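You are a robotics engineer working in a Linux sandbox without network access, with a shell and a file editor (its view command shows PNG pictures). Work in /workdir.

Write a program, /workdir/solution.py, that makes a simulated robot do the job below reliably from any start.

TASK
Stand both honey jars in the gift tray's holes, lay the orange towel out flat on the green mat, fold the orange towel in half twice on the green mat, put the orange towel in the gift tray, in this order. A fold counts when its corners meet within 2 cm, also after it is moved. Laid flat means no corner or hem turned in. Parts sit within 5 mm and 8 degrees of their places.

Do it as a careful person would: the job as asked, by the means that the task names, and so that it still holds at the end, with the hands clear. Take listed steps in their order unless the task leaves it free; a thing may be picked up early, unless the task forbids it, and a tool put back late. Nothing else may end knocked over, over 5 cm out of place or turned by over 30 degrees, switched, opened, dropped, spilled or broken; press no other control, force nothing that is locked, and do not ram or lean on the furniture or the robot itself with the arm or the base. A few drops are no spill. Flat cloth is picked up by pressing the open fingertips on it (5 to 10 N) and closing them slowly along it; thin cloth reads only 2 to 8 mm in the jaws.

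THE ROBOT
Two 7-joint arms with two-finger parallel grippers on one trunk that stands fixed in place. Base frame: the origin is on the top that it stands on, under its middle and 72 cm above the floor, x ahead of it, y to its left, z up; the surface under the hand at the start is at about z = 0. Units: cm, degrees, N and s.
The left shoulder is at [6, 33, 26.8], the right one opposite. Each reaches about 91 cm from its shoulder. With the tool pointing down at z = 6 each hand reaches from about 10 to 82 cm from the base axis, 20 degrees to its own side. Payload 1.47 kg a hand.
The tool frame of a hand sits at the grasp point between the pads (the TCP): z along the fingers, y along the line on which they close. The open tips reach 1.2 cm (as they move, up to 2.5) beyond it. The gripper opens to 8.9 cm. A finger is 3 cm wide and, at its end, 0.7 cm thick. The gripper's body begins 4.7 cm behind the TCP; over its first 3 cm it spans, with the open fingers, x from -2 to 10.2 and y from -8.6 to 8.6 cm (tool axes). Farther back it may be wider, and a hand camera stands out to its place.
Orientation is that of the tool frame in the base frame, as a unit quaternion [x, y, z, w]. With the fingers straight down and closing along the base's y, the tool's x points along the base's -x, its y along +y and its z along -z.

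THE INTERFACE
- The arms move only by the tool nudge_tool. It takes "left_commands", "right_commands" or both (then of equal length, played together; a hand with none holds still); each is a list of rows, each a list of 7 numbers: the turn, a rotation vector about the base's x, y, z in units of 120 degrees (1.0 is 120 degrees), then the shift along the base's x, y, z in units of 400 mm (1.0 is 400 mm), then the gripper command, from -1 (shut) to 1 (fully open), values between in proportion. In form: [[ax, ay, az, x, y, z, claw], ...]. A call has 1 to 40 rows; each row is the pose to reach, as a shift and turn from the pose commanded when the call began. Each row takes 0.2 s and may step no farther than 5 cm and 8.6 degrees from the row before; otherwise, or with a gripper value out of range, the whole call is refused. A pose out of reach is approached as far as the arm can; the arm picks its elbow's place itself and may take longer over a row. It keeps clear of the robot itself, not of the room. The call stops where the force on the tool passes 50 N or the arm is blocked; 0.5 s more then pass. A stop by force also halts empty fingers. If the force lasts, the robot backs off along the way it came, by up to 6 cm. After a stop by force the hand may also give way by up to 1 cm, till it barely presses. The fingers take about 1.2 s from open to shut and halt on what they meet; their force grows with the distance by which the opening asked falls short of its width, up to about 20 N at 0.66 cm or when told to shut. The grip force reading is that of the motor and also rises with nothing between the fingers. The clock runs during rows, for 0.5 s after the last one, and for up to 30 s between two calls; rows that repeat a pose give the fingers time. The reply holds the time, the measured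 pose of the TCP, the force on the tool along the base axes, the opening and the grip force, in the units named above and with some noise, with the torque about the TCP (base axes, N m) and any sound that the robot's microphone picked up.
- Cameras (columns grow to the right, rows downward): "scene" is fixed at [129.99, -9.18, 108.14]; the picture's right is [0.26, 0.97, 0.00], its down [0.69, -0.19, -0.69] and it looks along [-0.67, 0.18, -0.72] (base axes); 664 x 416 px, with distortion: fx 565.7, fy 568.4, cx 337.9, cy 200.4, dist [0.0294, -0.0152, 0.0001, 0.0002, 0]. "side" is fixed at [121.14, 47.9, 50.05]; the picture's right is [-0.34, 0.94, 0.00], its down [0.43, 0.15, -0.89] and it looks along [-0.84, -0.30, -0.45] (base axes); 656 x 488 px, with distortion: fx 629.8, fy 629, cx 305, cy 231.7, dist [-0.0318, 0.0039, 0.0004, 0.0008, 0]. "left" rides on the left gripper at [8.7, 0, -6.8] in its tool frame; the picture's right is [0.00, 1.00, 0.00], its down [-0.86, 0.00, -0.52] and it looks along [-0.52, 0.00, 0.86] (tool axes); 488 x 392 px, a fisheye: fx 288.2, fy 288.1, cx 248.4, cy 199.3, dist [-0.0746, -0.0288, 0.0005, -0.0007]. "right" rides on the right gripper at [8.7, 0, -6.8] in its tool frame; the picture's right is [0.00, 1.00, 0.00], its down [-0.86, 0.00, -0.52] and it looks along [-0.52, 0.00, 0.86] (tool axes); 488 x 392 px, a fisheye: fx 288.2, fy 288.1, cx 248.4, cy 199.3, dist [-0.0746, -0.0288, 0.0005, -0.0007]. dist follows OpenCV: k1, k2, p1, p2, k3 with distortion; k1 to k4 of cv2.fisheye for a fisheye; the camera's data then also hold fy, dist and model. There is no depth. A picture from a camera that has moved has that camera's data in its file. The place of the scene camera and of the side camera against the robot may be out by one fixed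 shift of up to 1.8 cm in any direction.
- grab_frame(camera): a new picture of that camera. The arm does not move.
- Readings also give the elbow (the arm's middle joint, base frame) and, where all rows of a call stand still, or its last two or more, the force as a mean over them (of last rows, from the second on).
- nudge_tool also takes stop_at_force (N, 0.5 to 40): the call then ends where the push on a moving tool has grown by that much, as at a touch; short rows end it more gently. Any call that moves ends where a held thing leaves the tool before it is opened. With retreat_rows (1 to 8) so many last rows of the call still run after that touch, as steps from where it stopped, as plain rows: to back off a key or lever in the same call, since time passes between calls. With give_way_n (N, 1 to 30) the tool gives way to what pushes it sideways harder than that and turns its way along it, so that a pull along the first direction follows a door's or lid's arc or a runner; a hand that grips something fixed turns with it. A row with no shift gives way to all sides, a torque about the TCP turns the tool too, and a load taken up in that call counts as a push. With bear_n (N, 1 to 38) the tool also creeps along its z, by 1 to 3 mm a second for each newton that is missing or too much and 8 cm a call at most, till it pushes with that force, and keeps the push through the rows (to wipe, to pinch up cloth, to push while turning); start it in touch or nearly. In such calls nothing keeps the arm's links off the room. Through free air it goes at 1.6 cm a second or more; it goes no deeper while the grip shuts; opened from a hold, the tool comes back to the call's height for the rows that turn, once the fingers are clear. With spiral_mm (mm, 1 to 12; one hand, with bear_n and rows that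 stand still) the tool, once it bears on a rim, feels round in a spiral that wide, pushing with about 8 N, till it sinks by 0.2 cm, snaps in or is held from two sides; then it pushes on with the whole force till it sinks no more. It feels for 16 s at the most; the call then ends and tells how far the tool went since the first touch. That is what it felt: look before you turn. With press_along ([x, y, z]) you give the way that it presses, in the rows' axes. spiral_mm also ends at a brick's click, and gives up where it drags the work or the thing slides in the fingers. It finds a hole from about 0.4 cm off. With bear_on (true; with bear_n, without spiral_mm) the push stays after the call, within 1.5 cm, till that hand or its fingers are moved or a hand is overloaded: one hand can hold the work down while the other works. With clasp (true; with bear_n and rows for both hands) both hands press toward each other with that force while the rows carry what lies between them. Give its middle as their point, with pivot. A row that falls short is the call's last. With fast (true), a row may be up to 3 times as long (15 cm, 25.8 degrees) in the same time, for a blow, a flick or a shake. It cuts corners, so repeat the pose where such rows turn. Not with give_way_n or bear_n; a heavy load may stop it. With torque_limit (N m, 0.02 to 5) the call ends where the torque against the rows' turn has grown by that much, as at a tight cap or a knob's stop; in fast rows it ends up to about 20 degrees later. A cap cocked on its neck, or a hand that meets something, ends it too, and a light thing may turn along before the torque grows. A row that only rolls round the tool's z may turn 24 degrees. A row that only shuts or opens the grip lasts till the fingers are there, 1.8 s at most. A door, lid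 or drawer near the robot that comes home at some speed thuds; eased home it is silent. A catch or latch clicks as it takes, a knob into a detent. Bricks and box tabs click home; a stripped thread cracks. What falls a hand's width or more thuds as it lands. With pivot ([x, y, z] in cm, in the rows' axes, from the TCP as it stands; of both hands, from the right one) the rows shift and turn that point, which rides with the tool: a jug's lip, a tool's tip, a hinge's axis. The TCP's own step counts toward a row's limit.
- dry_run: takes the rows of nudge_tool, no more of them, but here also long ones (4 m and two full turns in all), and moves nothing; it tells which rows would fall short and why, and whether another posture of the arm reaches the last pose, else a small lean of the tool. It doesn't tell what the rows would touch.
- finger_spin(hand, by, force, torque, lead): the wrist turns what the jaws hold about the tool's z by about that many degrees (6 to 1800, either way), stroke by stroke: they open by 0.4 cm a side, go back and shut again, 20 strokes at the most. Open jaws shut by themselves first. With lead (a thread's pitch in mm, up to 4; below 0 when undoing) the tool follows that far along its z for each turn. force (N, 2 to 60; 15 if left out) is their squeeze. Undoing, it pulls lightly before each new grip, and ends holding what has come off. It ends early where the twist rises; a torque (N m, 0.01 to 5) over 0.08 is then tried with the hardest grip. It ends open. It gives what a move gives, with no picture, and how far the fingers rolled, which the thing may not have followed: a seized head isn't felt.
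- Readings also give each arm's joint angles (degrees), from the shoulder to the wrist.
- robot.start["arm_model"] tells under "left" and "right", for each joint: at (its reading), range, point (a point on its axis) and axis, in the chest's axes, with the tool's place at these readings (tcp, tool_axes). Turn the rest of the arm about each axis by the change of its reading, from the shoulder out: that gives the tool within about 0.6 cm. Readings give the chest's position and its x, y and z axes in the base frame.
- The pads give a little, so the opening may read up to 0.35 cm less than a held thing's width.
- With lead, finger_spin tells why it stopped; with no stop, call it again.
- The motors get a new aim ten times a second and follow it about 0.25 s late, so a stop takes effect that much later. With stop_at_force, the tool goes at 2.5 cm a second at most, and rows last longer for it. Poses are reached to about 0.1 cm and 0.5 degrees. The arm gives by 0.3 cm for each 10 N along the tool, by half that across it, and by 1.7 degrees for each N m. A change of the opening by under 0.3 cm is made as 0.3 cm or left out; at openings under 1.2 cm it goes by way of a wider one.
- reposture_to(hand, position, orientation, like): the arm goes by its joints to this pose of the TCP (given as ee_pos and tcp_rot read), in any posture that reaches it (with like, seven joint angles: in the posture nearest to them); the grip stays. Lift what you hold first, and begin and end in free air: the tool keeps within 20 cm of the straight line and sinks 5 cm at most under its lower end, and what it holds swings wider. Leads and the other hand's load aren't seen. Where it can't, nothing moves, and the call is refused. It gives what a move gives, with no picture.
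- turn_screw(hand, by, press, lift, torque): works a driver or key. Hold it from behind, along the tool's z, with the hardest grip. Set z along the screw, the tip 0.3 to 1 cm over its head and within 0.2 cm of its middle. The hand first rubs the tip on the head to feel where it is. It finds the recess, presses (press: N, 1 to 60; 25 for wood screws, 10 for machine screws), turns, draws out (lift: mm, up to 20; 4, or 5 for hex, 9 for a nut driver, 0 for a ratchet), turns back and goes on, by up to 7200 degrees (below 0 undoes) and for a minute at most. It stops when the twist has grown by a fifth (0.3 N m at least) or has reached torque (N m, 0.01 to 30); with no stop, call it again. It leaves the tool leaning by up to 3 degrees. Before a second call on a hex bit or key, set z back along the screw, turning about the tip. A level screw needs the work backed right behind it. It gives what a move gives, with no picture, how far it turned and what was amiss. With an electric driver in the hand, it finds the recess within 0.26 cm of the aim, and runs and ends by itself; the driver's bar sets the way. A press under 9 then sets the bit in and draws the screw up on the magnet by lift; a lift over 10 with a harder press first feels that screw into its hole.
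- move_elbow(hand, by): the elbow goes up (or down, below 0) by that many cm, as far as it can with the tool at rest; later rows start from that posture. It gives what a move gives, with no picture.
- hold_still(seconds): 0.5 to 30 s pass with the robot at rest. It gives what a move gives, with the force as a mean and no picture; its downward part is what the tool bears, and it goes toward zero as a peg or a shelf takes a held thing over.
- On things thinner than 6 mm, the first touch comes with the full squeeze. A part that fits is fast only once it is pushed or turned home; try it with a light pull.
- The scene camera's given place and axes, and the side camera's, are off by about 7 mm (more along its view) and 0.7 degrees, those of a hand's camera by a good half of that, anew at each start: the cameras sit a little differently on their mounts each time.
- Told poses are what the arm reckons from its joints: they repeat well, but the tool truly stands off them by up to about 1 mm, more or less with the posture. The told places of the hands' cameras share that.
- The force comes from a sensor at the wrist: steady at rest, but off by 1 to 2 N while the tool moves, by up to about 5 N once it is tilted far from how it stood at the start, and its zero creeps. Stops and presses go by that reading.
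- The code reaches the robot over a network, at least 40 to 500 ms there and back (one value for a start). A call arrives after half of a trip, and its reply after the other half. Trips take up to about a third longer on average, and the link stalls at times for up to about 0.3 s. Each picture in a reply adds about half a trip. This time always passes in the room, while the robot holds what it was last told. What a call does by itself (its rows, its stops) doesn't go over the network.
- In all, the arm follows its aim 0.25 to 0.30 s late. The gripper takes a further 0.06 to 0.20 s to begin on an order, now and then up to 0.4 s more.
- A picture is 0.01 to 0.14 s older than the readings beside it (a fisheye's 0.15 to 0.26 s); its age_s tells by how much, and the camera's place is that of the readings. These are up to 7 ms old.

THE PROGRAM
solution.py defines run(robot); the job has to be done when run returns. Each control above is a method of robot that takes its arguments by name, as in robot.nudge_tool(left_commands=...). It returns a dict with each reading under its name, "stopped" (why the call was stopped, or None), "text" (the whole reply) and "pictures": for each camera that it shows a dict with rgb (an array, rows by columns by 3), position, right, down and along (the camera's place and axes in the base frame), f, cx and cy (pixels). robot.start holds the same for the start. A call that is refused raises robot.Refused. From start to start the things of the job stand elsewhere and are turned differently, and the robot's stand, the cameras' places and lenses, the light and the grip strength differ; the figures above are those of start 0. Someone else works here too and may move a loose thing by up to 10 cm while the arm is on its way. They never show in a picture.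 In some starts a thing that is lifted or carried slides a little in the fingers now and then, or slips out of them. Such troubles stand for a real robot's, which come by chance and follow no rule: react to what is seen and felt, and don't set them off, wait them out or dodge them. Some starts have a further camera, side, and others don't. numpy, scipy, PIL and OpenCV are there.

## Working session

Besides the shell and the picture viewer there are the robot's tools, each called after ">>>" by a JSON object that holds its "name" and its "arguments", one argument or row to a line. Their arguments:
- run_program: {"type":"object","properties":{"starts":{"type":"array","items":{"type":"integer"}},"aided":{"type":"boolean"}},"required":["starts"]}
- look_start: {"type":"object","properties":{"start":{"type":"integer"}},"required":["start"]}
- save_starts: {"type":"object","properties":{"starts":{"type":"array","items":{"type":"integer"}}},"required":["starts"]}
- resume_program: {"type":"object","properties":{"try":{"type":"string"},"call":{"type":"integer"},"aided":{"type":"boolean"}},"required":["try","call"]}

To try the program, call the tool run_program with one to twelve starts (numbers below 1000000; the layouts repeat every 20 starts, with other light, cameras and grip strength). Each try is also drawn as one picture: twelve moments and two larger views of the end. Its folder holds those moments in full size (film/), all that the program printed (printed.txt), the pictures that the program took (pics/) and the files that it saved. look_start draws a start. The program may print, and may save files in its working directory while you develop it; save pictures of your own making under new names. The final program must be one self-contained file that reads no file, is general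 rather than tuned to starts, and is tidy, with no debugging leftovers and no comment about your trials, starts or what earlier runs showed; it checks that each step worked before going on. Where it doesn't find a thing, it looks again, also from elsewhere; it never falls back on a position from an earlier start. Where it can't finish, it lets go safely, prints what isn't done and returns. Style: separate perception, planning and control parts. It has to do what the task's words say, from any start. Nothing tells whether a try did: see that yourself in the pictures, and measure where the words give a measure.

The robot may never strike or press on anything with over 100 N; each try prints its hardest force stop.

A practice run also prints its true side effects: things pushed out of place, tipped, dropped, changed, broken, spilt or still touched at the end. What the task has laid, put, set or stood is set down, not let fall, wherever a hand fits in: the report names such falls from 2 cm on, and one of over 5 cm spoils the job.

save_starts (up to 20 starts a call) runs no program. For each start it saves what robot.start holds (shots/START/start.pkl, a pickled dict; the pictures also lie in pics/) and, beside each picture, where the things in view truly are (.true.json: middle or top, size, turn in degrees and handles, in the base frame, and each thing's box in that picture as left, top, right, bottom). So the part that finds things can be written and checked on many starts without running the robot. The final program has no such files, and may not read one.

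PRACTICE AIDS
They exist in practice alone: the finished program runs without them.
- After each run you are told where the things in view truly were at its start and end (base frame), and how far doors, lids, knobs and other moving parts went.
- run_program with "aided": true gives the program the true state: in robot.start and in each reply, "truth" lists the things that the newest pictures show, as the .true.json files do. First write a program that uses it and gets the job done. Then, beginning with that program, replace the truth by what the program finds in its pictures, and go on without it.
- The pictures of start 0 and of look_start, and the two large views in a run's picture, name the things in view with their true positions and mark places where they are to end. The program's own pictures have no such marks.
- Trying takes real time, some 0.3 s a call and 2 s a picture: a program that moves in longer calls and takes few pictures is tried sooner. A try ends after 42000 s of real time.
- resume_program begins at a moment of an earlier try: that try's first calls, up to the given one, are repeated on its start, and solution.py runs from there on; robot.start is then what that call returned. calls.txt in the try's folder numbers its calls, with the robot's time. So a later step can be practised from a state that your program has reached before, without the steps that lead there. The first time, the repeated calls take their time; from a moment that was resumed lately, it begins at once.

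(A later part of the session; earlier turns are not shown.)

```bash
cd /workdir && wc -l src/*.py && cat src/a_head.py && sed -n 1,420p src/e_job.py
```

```text
   58 src/a_head.py
  497 src/b_perception.py
  292 src/c_planning.py
  252 src/d_control.py
  528 src/e_job.py
 1627 total
"""Stand the honey jars in the gift tray, spread the towel on the mat, fold it twice and put it in the tray.

Lengths are in cm, angles in degrees, forces in N, all in the robot's base frame.
"""
from contextlib import suppress
from dataclasses import dataclass, replace
from itertools import product

import cv2
import numpy as np
from scipy.optimize import differential_evolution, least_squares
from scipy.spatial.transform import Rotation

cv2.setNumThreads(1)

HANDS = ('left', 'right')
SHOULDER = {'left': np.array([6., 33.]), 'right': np.array([6., -33.])}
FEET, FOOT_RADIUS = (*SHOULDER.values(), np.zeros(2)), 6.3
CAMERA_IN_TOOL = (8.7, 0., -6.8)
WRIST_TO_TOOL, FULL_GAP = 25.8, 8.9

MAT_SIZE = 46., 51.
JAR_RADIUS, JAR_HEIGHT, LID_RADIUS = 2.6, 7.6, 2.52
JAR_GRIP, JAR_GAP = 6.3, 7.
TRAY_SIZE, TRAY_RIM, TRAY_FLOOR = np.array([36., 21.8]), 3.6, .5
HOLES, HOLE_RADIUS, HOLE_RIM = ((-14.2, -7.), (-14.2, 7.)), 2.78, 2.5
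COMPARTMENT, COMPARTMENT_SIZE = (3.5, 0.), np.array([27.5, 20.4])
TOWEL_LENGTH, TOWEL_WIDTH = 43., 31.5
TOWEL_SIZE = np.array([TOWEL_WIDTH, TOWEL_LENGTH])
PACKET_SIZE = np.array([TOWEL_LENGTH, TOWEL_WIDTH]) / 2
STRIPE_PITCH, ORANGE, BEST_SKEW = 4.85, .38, .9
ONE_LAYER = .125
ATTEMPTS = 16


class Setback(Exception):
    """A step did not come out as planned."""


def unit(v):
    return np.asarray(v, float) / (np.linalg.norm(v, axis=-1, keepdims=True) + 1e-9)


def heading(angle):
    return np.array([np.cos(np.radians(angle)), np.sin(np.radians(angle))])


def bearing(v):
    return float(np.degrees(np.arctan2(v[1], v[0])))


def normal(v):
    return np.array([-v[1], v[0]])


def nearest_turn(angle, wanted, period=180.):
    """The angle, changed by whole periods, that comes closest to the wanted one."""
    return angle + period * round((wanted - angle) / period)


# ------------------------------------------------------------------ the job

class Job:
    def __init__(self, robot):
        self.hands = Hands(robot)
        self.mounts = {hand: np.zeros(6) for hand in HANDS}
        self.mat = self.brink = self.tray = self.hem_phase = None

    # Looking

    def look(self, hand, goal, **others):
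        return View(self.hands.picture(hand, goal, **others), self.mounts[hand])

    def search(self, what, lookouts, find):
        """Looks from one place after another till find makes the thing out."""
        for xy, height in lookouts:
            hand = nearest_hand(np.array(xy))
            other = other_than(hand)
            found = find(self.look(hand, watching(xy, height), **{other: parked(other)}))
            if found is not None:
                return found
        raise Setback(f'{what} is nowhere to be seen')

    def survey(self):
        """Finds the mat, and by its straight sides how the hand cameras truly sit."""
        self.hands.reposture('right', pose((35, -30), 30))
        self.hands.reposture('left', pose((38, 22), 32))
        mat = self.search('the mat', [((40, 12), 46), ((40, -20), 46), ((40, 40), 46)], rough_mat)
        over = np.array([max(mat.middle[0], 32.), mat.middle[1]])
        pictures = [('left', self.hands.picture('left', watching(over + [0, y], height, yaw, pitch), right=parked('right')))
                    for y, height, yaw, pitch in ((-7, 42, 100, 31), (0, 46, 180, 20), (11, 40, 260, 25))]
        mat = Rectangle.around(np.concatenate([mat_points(View(picture)) for _, picture in pictures]))
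        pictures += [('right', self.hands.picture('right', watching(over - [0, 8], 42, yaw, 25.), left=parked('left')))
                     for yaw in (200, 265)]
        self.mat, self.mounts = fit_mat(pictures, mat)
        self.brink = find_brink(View(pictures[0][1], self.mounts['left']), self.mat)

    def beside_mat(self, x, y):
        return np.array([max(self.mat.middle[0] + x, 30.), self.mat.middle[1] + y])

    def locate_tray(self):
        lookouts = [(self.beside_mat(x, y), 44) for x, y in ((4, 37), (12, 30), (-4, 42), (4, -37))]
        self.tray = self.search('the tray', lookouts, find_tray)

    def loose_jars(self, hand, seated):
        """Where jars stand beside the tray; if there are none, one that has fallen is stood there first."""
        def find(view):
            lids = [lid for lid in find_lids(view, view.origin[:2], 32.)
                    if self.tray.outside(view.on_level(view.pixels(np.r_[lid, JAR_HEIGHT]), HOLE_RIM)) > -1.
                    and self.tray.outside(lid) > 1. and clear_of_robot(lid) > 0]
            righted = (self.right_jar(hand, near, 5., seated) for near in ([] if lids else find_stray_jars(view, seated)))
            return lids or next(([jar] for jar in righted if jar is not None), None)

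        lookouts = [(self.beside_mat(x, y), 40) for x, y in ((2, 14), (4, 42), (8, -5), (-8, 0), (0, -20), (-12, 55))]
        return self.search('a jar', lookouts, find)

    def silhouette(self, xy, height=46., hand='left', z=.3, **others):
        return towel_on_mat(self.look(hand, watching(xy, height), **others), self.mat, self.brink, z)

    def measure(self, expected, z=.3):
        """Looks at the towel where it should lie as that rectangle; returns its silhouette and true rectangle."""
        cloth = self.silhouette(expected.middle, min(max(expected.size) + 6., 46.), z=z, right=parked('right'))
        return cloth, cloth.rectangle(expected.size)

    def look_into_tray(self):
        rough = compartment_of(self.tray)
        view = self.look('left', watching(rough.place(2., 0.), 31.))
        return view, find_compartment(view, rough)

    def locate_heap(self):
        lookouts = [(self.beside_mat(x, y), 44) for x, y in ((5, -22), (5, 5), (15, -35), (-5, -40))]
        with suppress(Setback):
            return self.search('the towel', lookouts, lambda view: find_heap(view, self.mat, self.tray))
        self.locate_tray()
        view, compartment = self.look_into_tray()
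        return compartment.place(*np.clip(compartment.local(towel_in_tray(view, compartment).inside.mean(0)), -3.5, 3.5))

    # The jars

    def stand_jars(self):
        self.locate_tray()
        hand = nearest_hand(self.tray.middle)
        holes = sorted(HOLES, key=lambda hole: np.linalg.norm(self.tray.place(*hole) - SHOULDER[hand]))
        if np.linalg.norm(lean_to_reach(hand, self.tray.place(*holes[0]))) < 5:
            holes.reverse()
        for count, hole in enumerate(holes):
            self.fill_hole(hand, hole, holes[:count])

    def look_closely(self, hand, xy, height, off=0.):
        return self.look(hand, fingertips(hand, xy, height, easy_yaw(hand, xy) + off, FULL_GAP))

    def fill_hole(self, hand, hole, filled):
        for count in range(7):
            place, seated = self.tray.place(*hole), [self.tray.place(*other) for other in filled]
            for off in (-60., 60., 0.) if count else (0.,):
                view = self.look_closely(hand, place, 17., off)
                if any(np.linalg.norm(lid - place) < 1.1 for lid in find_lids(view, place, 5., JAR_HEIGHT + TRAY_FLOOR)):
                    return
            try:
                place = find_hole(view, place)
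                if place is None:
                    raise Setback('the hole is not where it was')
                self.move_jar(hand, place, seated)
            except Setback:
                self.free_hands()
                self.locate_tray()
                with suppress(Setback):
                    self.right_jar(hand, self.tray.place(*np.mean(HOLES, axis=0)), 9., seated)
                self.free_hands()
        raise Setback('a jar does not stand in its hole')

    def move_jar(self, hand, hole, seated):
        jars = sorted(self.loose_jars(hand, seated), key=lambda jar: min(
            np.linalg.norm(jar - hole), 2 * np.linalg.norm(jar - self.open_spot(hand))))
        others = jars[1:] + seated
        for take, put in jar_grips(hand, jars[0], hole, others)[:12]:
            if self.hands.can_follow({hand: way_round(hand, self.hands.aim[hand], take, 16.)
                                      + way_round(hand, take, put, 16.)}):
                break
        else:
            raise Setback('the jar is out of reach')
        view = self.look(hand, changed(take, z=19., gap=FULL_GAP))
        lids = [lid for lid in find_lids(view, jars[0], 14.) if all(np.linalg.norm(lid - other) > 2. for other in others)]
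        if not lids:
            self.right_jar(hand, jars[0], 9., others)
        lids = [lid for lid in lids if np.linalg.norm(lid - jars[0]) < 2.]
        if not lids:
            raise Setback('the jar is not where it was')
        take = changed(take, xy=lids[0])
        self.hands.take_jar(hand, take)
        take, put = changed(take, gap=0.), changed(put, gap=0.)
        way = way_round(hand, take, raised(put, 5.), JAR_GRIP + TRAY_RIM + 2.)
        if any(distance_to_way(way, other) < 8.2 for other in others):
            way = way_round(hand, take, raised(put, 5.), JAR_GRIP + JAR_HEIGHT + 3.)
        self.hands.carry({hand: way})
        try:
            self.hands.seat_jar(hand, put)
        except Setback:
            self.hands.carry({hand: way_round(hand, self.hands.aim[hand], raised(take, 3.), 18.)})
            raise
        self.hands.let_go([hand], JAR_GAP - .3)

    def open_spot(self, hand):
        return SHOULDER[hand] + 46. * unit(self.mat.middle + [13., -15.] - SHOULDER[hand])

    def right_jar(self, hand, near, reach, seated):
        """Stands the jar that has fallen near that place on the mat and returns where; None if there is no jar."""
        hands, spot = self.hands, self.open_spot(hand)
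        obstacles = np.r_[tray_rims(self.tray), jar_walls(seated)]
        for _ in range(6):
            over = SHOULDER[hand] + unit(near - SHOULDER[hand]) * np.clip(np.linalg.norm(near - SHOULDER[hand]), 19., 62.)
            views = [self.look_closely(hand, over, 20., off) for off in (-90., 0., 90.)]
            for jar in find_standing_jars(views, near, reach):
                if all(np.linalg.norm(jar - other) > 3. for other in seated):
                    return jar
            jar = fit_jar(views, near, reach, seated)
            if jar is None:
                return None
            middle, axis = jar
            for take, put in rightings(hand, middle, axis, spot, obstacles):
                if hands.can_follow({hand: way_round(hand, hands.aim[hand], take, 16.)}):
                    hands.take_jar(hand, take)
                    hands.carry({hand: way_round(hand, hands.aim[hand], put, 17. if self.tray.outside(near) < 9. else 8.)})
                    hands.put_back([hand])
                    hands.rest([hand])
                    near, reach = spot, 7.
                    break
            else:
                start, end = freeing(hand, middle, axis, spot, obstacles)
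                hands.rub({hand: [raised(start, .5), end]}, 3.)
                near, reach = end[:2], 7.
        raise Setback('a jar lies on its side')

    # Spreading the towel

    def insist(self, hands, pinch):
        """Calls pinch, with the number of the try, till it doesn't fail."""
        for count in range(2):
            try:
                return pinch(count)
            except Setback:
                self.hands.put_back([hand for hand in hands if self.hands.at(hand)[2] < 8.] or hands)
        return pinch(2)

    def take_tip(self, hand, over, direction, **others):
        """Pinches the corner that sticks out farthest in that direction."""
        def pinch(count):
            tip = self.silhouette(over, 36., hand, **others).tip(direction)
            self.hands.pinch({hand: tip_grip(hand, *tip, count)})

        self.insist([hand], pinch)

    def lane(self):
        """The x along which the towel is trailed, well away from the table's edge."""
        return min(self.brink - 19., 36.)

    def trail(self, hand):
        """Trails the towel, held anywhere, over the mat; the left hand takes the corner that comes last."""
        x, y = self.lane(), self.mat.middle[1]
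        side, first, clear = (1, min(y + 22., 28.), 42.) if hand == 'left' else (-1, y - 33., 24.)
        top = pose((x, first), 42.)
        self.hands.carry({hand: [changed(self.hands.aim[hand], z=clear), top, top, top] + [
            pose((x, first - side * along), z, lean=(0., -side * lean)) for along, z, lean in ((2, 39, 0), (42, 21, 15), (49, 4.5, 25))]})
        self.hands.let_go([hand], 6.)
        self.take_tip('left', (max(x, 31.), first - 22. * side), heading(90 * side), right=parked('right'))

    def take_heap(self, hand, heap):
        """Pinches the towel anywhere."""
        grip, other = fingertips(hand, heap, .3, 180., 7.), other_than(hand)
        self.hands.travel({other: parked(other), hand: raised(grip, 7.)})
        self.hands.lower(hand, grip, 4.)
        self.hands.gather([hand], 2., 5.)

    def take_corner(self):
        """Gets a corner of the towel into the left hand."""
        if not any(map(self.hands.holds, HANDS)):
            heap = self.locate_heap()
            if self.mat.outside(heap) < -6.:
                self.take_tip('left', (max(heap[0], 32.), heap[1]), heading(-55.), right=parked('right'))
            else:
                self.take_heap('left' if heap[1] > self.mat.middle[1] else 'right', heap)
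        if self.hands.holds('right'):
            self.trail('right')

    def take_diagonal(self, middle):
        """From one corner in the left hand to opposite corners in both; returns their distance."""
        hands, x = self.hands, self.lane() - 1.
        top, over = fingertips('left', (x, -2.), 53., lean=25. * heading(-50)), (max(x + 1., 31.), 8.)
        for _ in range(4):
            hands.carry({'left': [changed(hands.aim['left'], z=max(hands.aim['left'][2], 24.)), top, top, top,
                                  raised(top, -2.), pose((x + 1., 32), 37.), pose((x + 1., 37), 29.)]})
            tail = None
            with suppress(Setback):
                tail = self.silhouette(over, 36., 'right').tip(heading(-90))[0]
            if tail is None or tail[1] > 18.:
                hands.travel({'right': parked('right')})
                self.trail('left')
                continue
            self.take_tip('right', over, heading(-90))
            hands.carry(in_turn(both_hands(middle, 30., 30.)))
            span = hands.stretch(middle, 30., 47.)
            if span > TOWEL_LENGTH - 4.:
                return span
            self.keep_towel_in('right')
            self.trail('right')
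        raise Setback('the hands do not get opposite corners')

    def take_long_hem(self):
        """From any heap to both hands holding the ends of a long hem; returns their distance."""
        hands, near = self.hands, min(self.brink - 24., 25.)
        y = self.mat.middle[1] + near - 29.
        start, end = np.array([min(self.brink - 4., 53.), y]), np.array([near, y])
        self.take_corner()
        span = self.take_diagonal(start)
        self.lay(start, end, span, 25.)
        hands.carry(in_turn(*[both_hands(end, span - 3., 7.)] * 2))
        view = View(hands.snapshot('right'), self.mounts['right'])
        hand, side = ('left', 1) if stripe_bearing(view, end + [3.5, 14. - span / 2]) > 0 else ('right', -1)
        hands.carry(in_turn(both_hands(end, span, .8)))
        hands.let_go([hand])
        self.take_tip(hand, (min(start[0] - 7., 44.), y + 8. * side), heading(25 * side))

        middle = np.array([30., self.mat.middle[1] - 1.])
        hands.carry(in_turn(both_hands(middle, 26., 34.)))
        span = hands.stretch(middle, 34., 42.)
        if not TOWEL_WIDTH - 1. < span < TOWEL_LENGTH - 1.7:
            self.keep_towel_in(hand)
            raise Setback('the hands do not hold a long hem')
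        return span

    def lay(self, start, end, span, hanging):
        first, *stations = laying_down(start, end, span, hanging)
        self.hands.carry(in_turn(first, first))
        self.hands.carry(in_turn(*stations), step=2.5)

    def spread(self):
        """Lays the towel flat and returns its rectangle.

        The held hem is let go just beyond the table's edge, where its creases fall open, and then drawn back.
        One hand or the other has the towel all that time.
        """
        hands, place, (start, end) = self.hands, spreading_place(self.mat), laying_lane(self.mat, self.brink)
        self.lay(start, end, self.take_long_hem(), TOWEL_WIDTH - 1.)
        hands.let_go(['left'])
        cloth = self.silhouette((self.brink - 16., end[1] + 3.), 42.)
        seen = cloth.rectangle(place.size)
        if abs(seen.size[1] - TOWEL_LENGTH) > 6. or cloth.outline[:, 0].min() > self.brink - 17.:
            raise Setback('the towel did not open out')

        sheet = replace(seen, middle=seen.place((TOWEL_WIDTH - seen.size[0]) / 2, 0.), size=place.size)
        spots = {'left': (-6., 17.), 'right': (-12.5, -14.)} if place.turn else {'left': (-12.5, 16.), 'right': (-12.5, -16.)}
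        hands.reach_down({'left': fingertips('left', sheet.place(*spots['left']))})
        hands.pin('left')
        hands.let_go(['right'])
        hands.reach_down({'right': fingertips('right', sheet.place(*spots['right']))})
        hands.stroke({hand: [fingertips(hand, place.place(*spot))] for hand, spot in spots.items()})
        return self.square_up(self.smooth_corners(place))

    def smooth_corners(self, sheet):
        """Strokes out the corners that are bent or turned in, and returns the flat towel's rectangle."""
        for count, tolerance in enumerate((.55, .7, .8, 1.)):
            cloth, sheet = self.measure(replace(sheet, size=TOWEL_SIZE))
            bent = bent_corners(cloth, sheet, self.mat, tolerance)
            if not bent or count == 3 or cloth.flaw(sheet) > 7. or sheet.size[1] < TOWEL_LENGTH - 2.5:
                break
            for corner in bent:
                hand = HANDS[int(sheet.local(corner)[1] < 0)]
                if count and cloth.missing(corner) < 1.7:
                    self.hands.rub({hand: unbending(hand, sheet, corner, 5.6 - .8 * count)}, 6.)
                else:
                    self.stroke_out(hand, sheet, corner)
        if bent or cloth.flaw(sheet) > 1. or not sheet.has_size(TOWEL_SIZE, .9):
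            raise Setback('the towel does not lie flat')
        self.hem_phase = sum(cloth.stripe_phase(sheet.place(-sheet.size[0] / 2, y), sheet.axes()[0]) for y in (-8., 0., 8.))
        return sheet

    def square_up(self, sheet):
        """Gives the flat towel the skew at which its corners come to lie on one another."""
        for _ in range(2):
            if abs(BEST_SKEW - sheet.skew) > .8:
                self.hands.rub(in_turn(*squaring(sheet, BEST_SKEW - sheet.skew)))
                sheet = self.measure(sheet)[1]
        return sheet

    def stroke_out(self, hand, sheet, corner):
        """One hand holds the long hem down while the other strokes along it and out over the corner."""
        (end, side), other = np.sign(sheet.local(corner)), other_than(hand)

        def on_hem(which, inside):
            return fingertips(which, corner - np.array([1.4 * end, inside * side]) @ sheet.axes(), 0., 180. + sheet.turn)

        self.hands.reach_down({hand: on_hem(hand, 9.), other: on_hem(other, 31.)})
        self.hands.pin(other)
        self.hands.stroke({hand: [on_hem(hand, -1.5)]}, 2.5)
        self.hands.rise([other])

    # Folding

    def lift_middle(self, sheet, doubled, inset):
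        """Pinches both ends of the sheet's middle line; tells whether all layers come up, and evenly."""
        hands, (gap, force) = self.hands, (5.6, 11.) if doubled else (4., 7.)
        try:
            hands.pinch(both_hands(sheet.middle, sheet.size[0] - 2 * inset, 0., sheet.turn, 180. + sheet.turn, gap=gap), force)
            hands.rise(HANDS, 3.)
            even = not doubled or is_even(
                [towel_on_mat(View(hands.snapshot(hand), self.mounts[hand]), self.mat, self.brink).sides(sheet, end)
                 for hand, end in zip(HANDS, (-1, 1))])
        except Setback:
            return False
        return even and all((2.6 if doubled and hand == 'right' else 1.5) * ONE_LAYER < hands.width(hand) < .8 for hand in HANDS)

    def smooth_middle(self, sheet):
        """Draws a ridge along the sheet's middle line flat again, and returns the sheet's new rectangle."""
        for count in range(4):
            cloth, smoothed = self.measure(sheet)
            slack, end = max((sheet.size[1] - cloth.sides(sheet, end).sum(), end) for end in (-1, 1))
            if not .6 < slack < 9. or count == 3:
                break
            middle = sheet.place(max(end * (sheet.size[0] / 2 - 3.), 20. - sheet.middle[0]), 0.)
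            self.hands.rub(in_turn(*(both_hands(middle, span, 0., sheet.turn - 90., sheet.turn + 180.)
                                     for span in (20., 21. + slack))), 3.)
        if cloth.flaw(smoothed) > 1.4 or not smoothed.has_size(sheet.size, 1.2):
            raise Setback('the towel is out of shape')
        return smoothed

    def fold(self, sheet, doubled):
        """Folds the sheet in half along its own x and returns the new rectangle, whose crease faces the robot."""
        hands, size = self.hands, np.array([sheet.size[1] / 2, sheet.size[0]])
        for count in range(3):
            if count:
                sheet = self.smooth_middle(sheet)
            if self.lift_middle(sheet, doubled, (1.6 if doubled else 1.4) + .4 * count):
                break
            hands.put_back(HANDS)
        else:
            raise Setback('the towel does not come up evenly')
        crease = np.array([min(self.brink - 4., 56.) - size[0], max(self.mat.corners()[:, 1].min() + size[1] / 2 + 2.5, 0.)])
        hands.carry(in_turn(*combing(sheet, hands.span(), self.brink, crease, 35 if doubled else 20)), step=2.2)
        hands.set_gap(HANDS, 3.)
        hands.move({hand: [changed(hands.aim[hand], shift=(-3., 0., 0.), lean=hands.aim[hand][4:6] - [7., 0.])] for hand in HANDS}, step=1.5)
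        hands.rise(HANDS)
        hands.rest(HANDS)
        cloth, folded = self.measure(Rectangle(crease + [size[0] / 2, 0.], 0., size), z=.6)
        if not (folded.has_size(size, 1.8) if doubled else hems_meet(cloth, folded)):
            raise Setback('the corners of the fold do not meet')
        return folded

    def unbend_corners(self, folded):
        """Makes the open corners of the towel, folded once, lie down, and returns its new rectangle."""
        self.hands.rub({hand: unbending(hand, folded, corner) for hand, corner in zip(HANDS, folded.corners()[[2, 1]])}, 6.)
        return self.measure(folded, z=.6)[1]

    def lay_corner_down(self, packet):
        """Makes the packet's top corner lie on the others. Seen from above it could stand up unnoticed."""
        for tolerance, depth in ((1.15, 4.8), (1.35, 6.4), (1.5, 4.), (1.7, None)):
            packet = self.measure(packet, z=.6)[1]
            view = self.look('left', peering(packet))
            if corner_height(view, towel_on_mat(view, self.mat, self.brink, 0.), packet) < tolerance:
                return
            if depth:
                self.hands.rub({'left': unbending('left', packet, packet.corners()[0], depth)}, 6.)
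        raise Setback('a corner of the towel stands up')

    def press_out(self, hand, packet, height):
        for way in pressing_out(hand, packet, height):
            self.hands.rub({hand: way}, 6.5)

    def make_corners_meet(self, look, height, curl=0.):
        """Smooths the packet that look shows till its corners meet; its closed end may curl by so much."""
        leeway = np.array([1. + curl, 1.])
        for tolerance in (1.3, 1.55, 1.7):
            cloth, packet = look()
            if parting(cloth, packet, self.hem_phase) < tolerance and packet.has_size(PACKET_SIZE, leeway):
                return packet
            if tolerance > 1.6 or not packet.has_size(PACKET_SIZE, leeway + .8):
                raise Setback('the corners of the folds do not meet')
            self.press_out('left', packet, height)
```

```bash
cd /workdir && sed -n 420,900p src/e_job.py
```

```text
    def fold_twice(self, sheet):
        """Returns the packet's rectangle; its spine is on its own plus y side and its corners are at its minus x end."""
        folded = self.fold(self.unbend_corners(self.fold(sheet, doubled=False)), doubled=True)
        self.press_out('right', folded.crosswise(), .5)
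        turned = Rectangle(np.array([np.clip(self.mat.middle[0] + 5., 30., 39.), self.mat.middle[1] - 7.]), 0., PACKET_SIZE)
        self.hands.rub({'left': [fingertips('left', place.middle, .3, place.turn + 90., 7.8) for place in (folded.crosswise(), turned)]})
        self.lay_corner_down(turned)
        return self.make_corners_meet(lambda: self.measure(turned, z=.6), .5)

    # Packing

    def take_spine(self, packet):
        """The right hand holds the packet's spine up, so that the left can clamp all layers flat at its middle."""
        hands, (pleat, held_up) = self.hands, raising_spine(packet)
        hands.pinch({'right': pleat}, 6., 1.8)
        hands.carry({'right': [held_up]}, step=2.)
        way = clamping_spine(packet, hands.tips('right'))
        hands.travel({'left': changed(way[0], shift=(0., 9., 8.))})
        hands.move({'left': way}, step=2.5)
        hands.carry({'left': [changed(way[-1], gap=gap) for gap in (3., 1.5, 0., 0.)]})
        along, outward = packet.axes()
        hands.move({'right': [changed(held_up, shift=(*2. * along, -1.))]})
        hands.set_gap(['right'], 4.)
        hands.move({'right': [changed(hands.aim['right'], shift=(*(x * along + y * outward), z))
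                              for x, y, z in ((2., -4., 5.), (2., -20., 12.))]})

    def pack(self, packet):
        """Draws the packet into the tray by its spine."""
        self.locate_tray()
        compartment = self.look_into_tray()[1]
        self.take_spine(self.measure(packet, z=.6)[1])
        self.hands.carry({'left': over_the_rim(self.hands.tips('left')[:2], compartment)}, step=2.)
        self.hands.let_go(['left'], 3.)
        self.make_corners_meet(self.packet_in_tray, TRAY_FLOOR + .5, curl=1.5)

    def packet_in_tray(self):
        """The packed towel's silhouette and rectangle, apart from its closed corner, which may stand up a little."""
        cloth = towel_in_tray(*self.look_into_tray())
        cloth.disregard(cloth.rectangle(PACKET_SIZE).corners()[2], 9.)
        return cloth, cloth.rectangle(PACKET_SIZE)

    # After a setback

    def bring_down(self, holding):
        """Takes the held towel over the mat and lowers it till it lies there."""
        hands = self.hands
        shift = [self.lane() - 3., self.mat.middle[1] - 8.] - np.mean([hands.tips(hand)[:2] for hand in holding], axis=0)
        clear = 16. if len(holding) == 2 else 36.
        hands.follow({hand: [raised(hands.aim[hand], max(16. - hands.at(hand)[2], 0.))]
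                      + [fingertips(hand, hands.tips(hand)[:2] + shift, z, hands.aim[hand][3])
                         for z in (max(hands.tips(hand)[2], clear), 6.)] for hand in holding}, step=3.)

    def keep_towel_in(self, hand):
        """Leaves the towel in that hand, or else in the other, and takes the free hand out of the way."""
        hands = self.hands
        if all(map(hands.holds, HANDS)):
            self.bring_down(HANDS)
        free = [other_than(hand)] if hands.holds(hand) else [each for each in HANDS if not hands.holds(each)]
        hands.let_go(free, 6.)
        hands.rest(free)

    def free_hands(self):
        """Sets down whatever the hands hold and takes them aside."""
        hands = self.hands
        hands.call('hold_still', seconds=1.)
        holding = [hand for hand in HANDS if hands.holds(hand)]
        if holding and max(map(hands.width, holding)) < 3.:
            if len(holding) == 1:
                self.keep_towel_in(*holding)
            self.bring_down(holding)
        if holding:
            hands.put_back(holding)
        for hand in HANDS:
            if hands.at(hand)[2] < 16.:
                hands.let_go([hand], max(hands.width(hand), JAR_GAP))
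        hands.rest(HANDS)

    def recover(self, keep_hold):
        """Gets ready to spread the towel anew; a corner that is still held saves looking for one."""
        if keep_hold:
            with suppress(Setback):
                return self.keep_towel_in('left')
        self.free_hands()

    def fold_and_pack(self):
        """Goes through all steps of the towel, and from the beginning again where one does not come out well."""
        for attempt in range(ATTEMPTS):
            began = self.hands.readings['time']
            try:
                return self.pack(self.fold_twice(self.spread()))
            except Setback:
                if attempt == ATTEMPTS - 1:
                    raise
                self.recover(keep_hold=self.hands.readings['time'] - began > 30.)


def run(robot):
    job = Job(robot)
    steps = [(job.survey, 'find the mat'), (job.stand_jars, 'stand both jars in the holes'),
             (job.fold_and_pack, 'lay the towel flat, fold it twice and put it in the tray')]
    try:
        while steps:
            steps[0][0]()
            steps.pop(0)
    except Setback as setback:
        print(f'Not done, because {setback}:', '; '.join(name for _, name in steps))
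    with suppress(Setback):
        job.free_hands()
```

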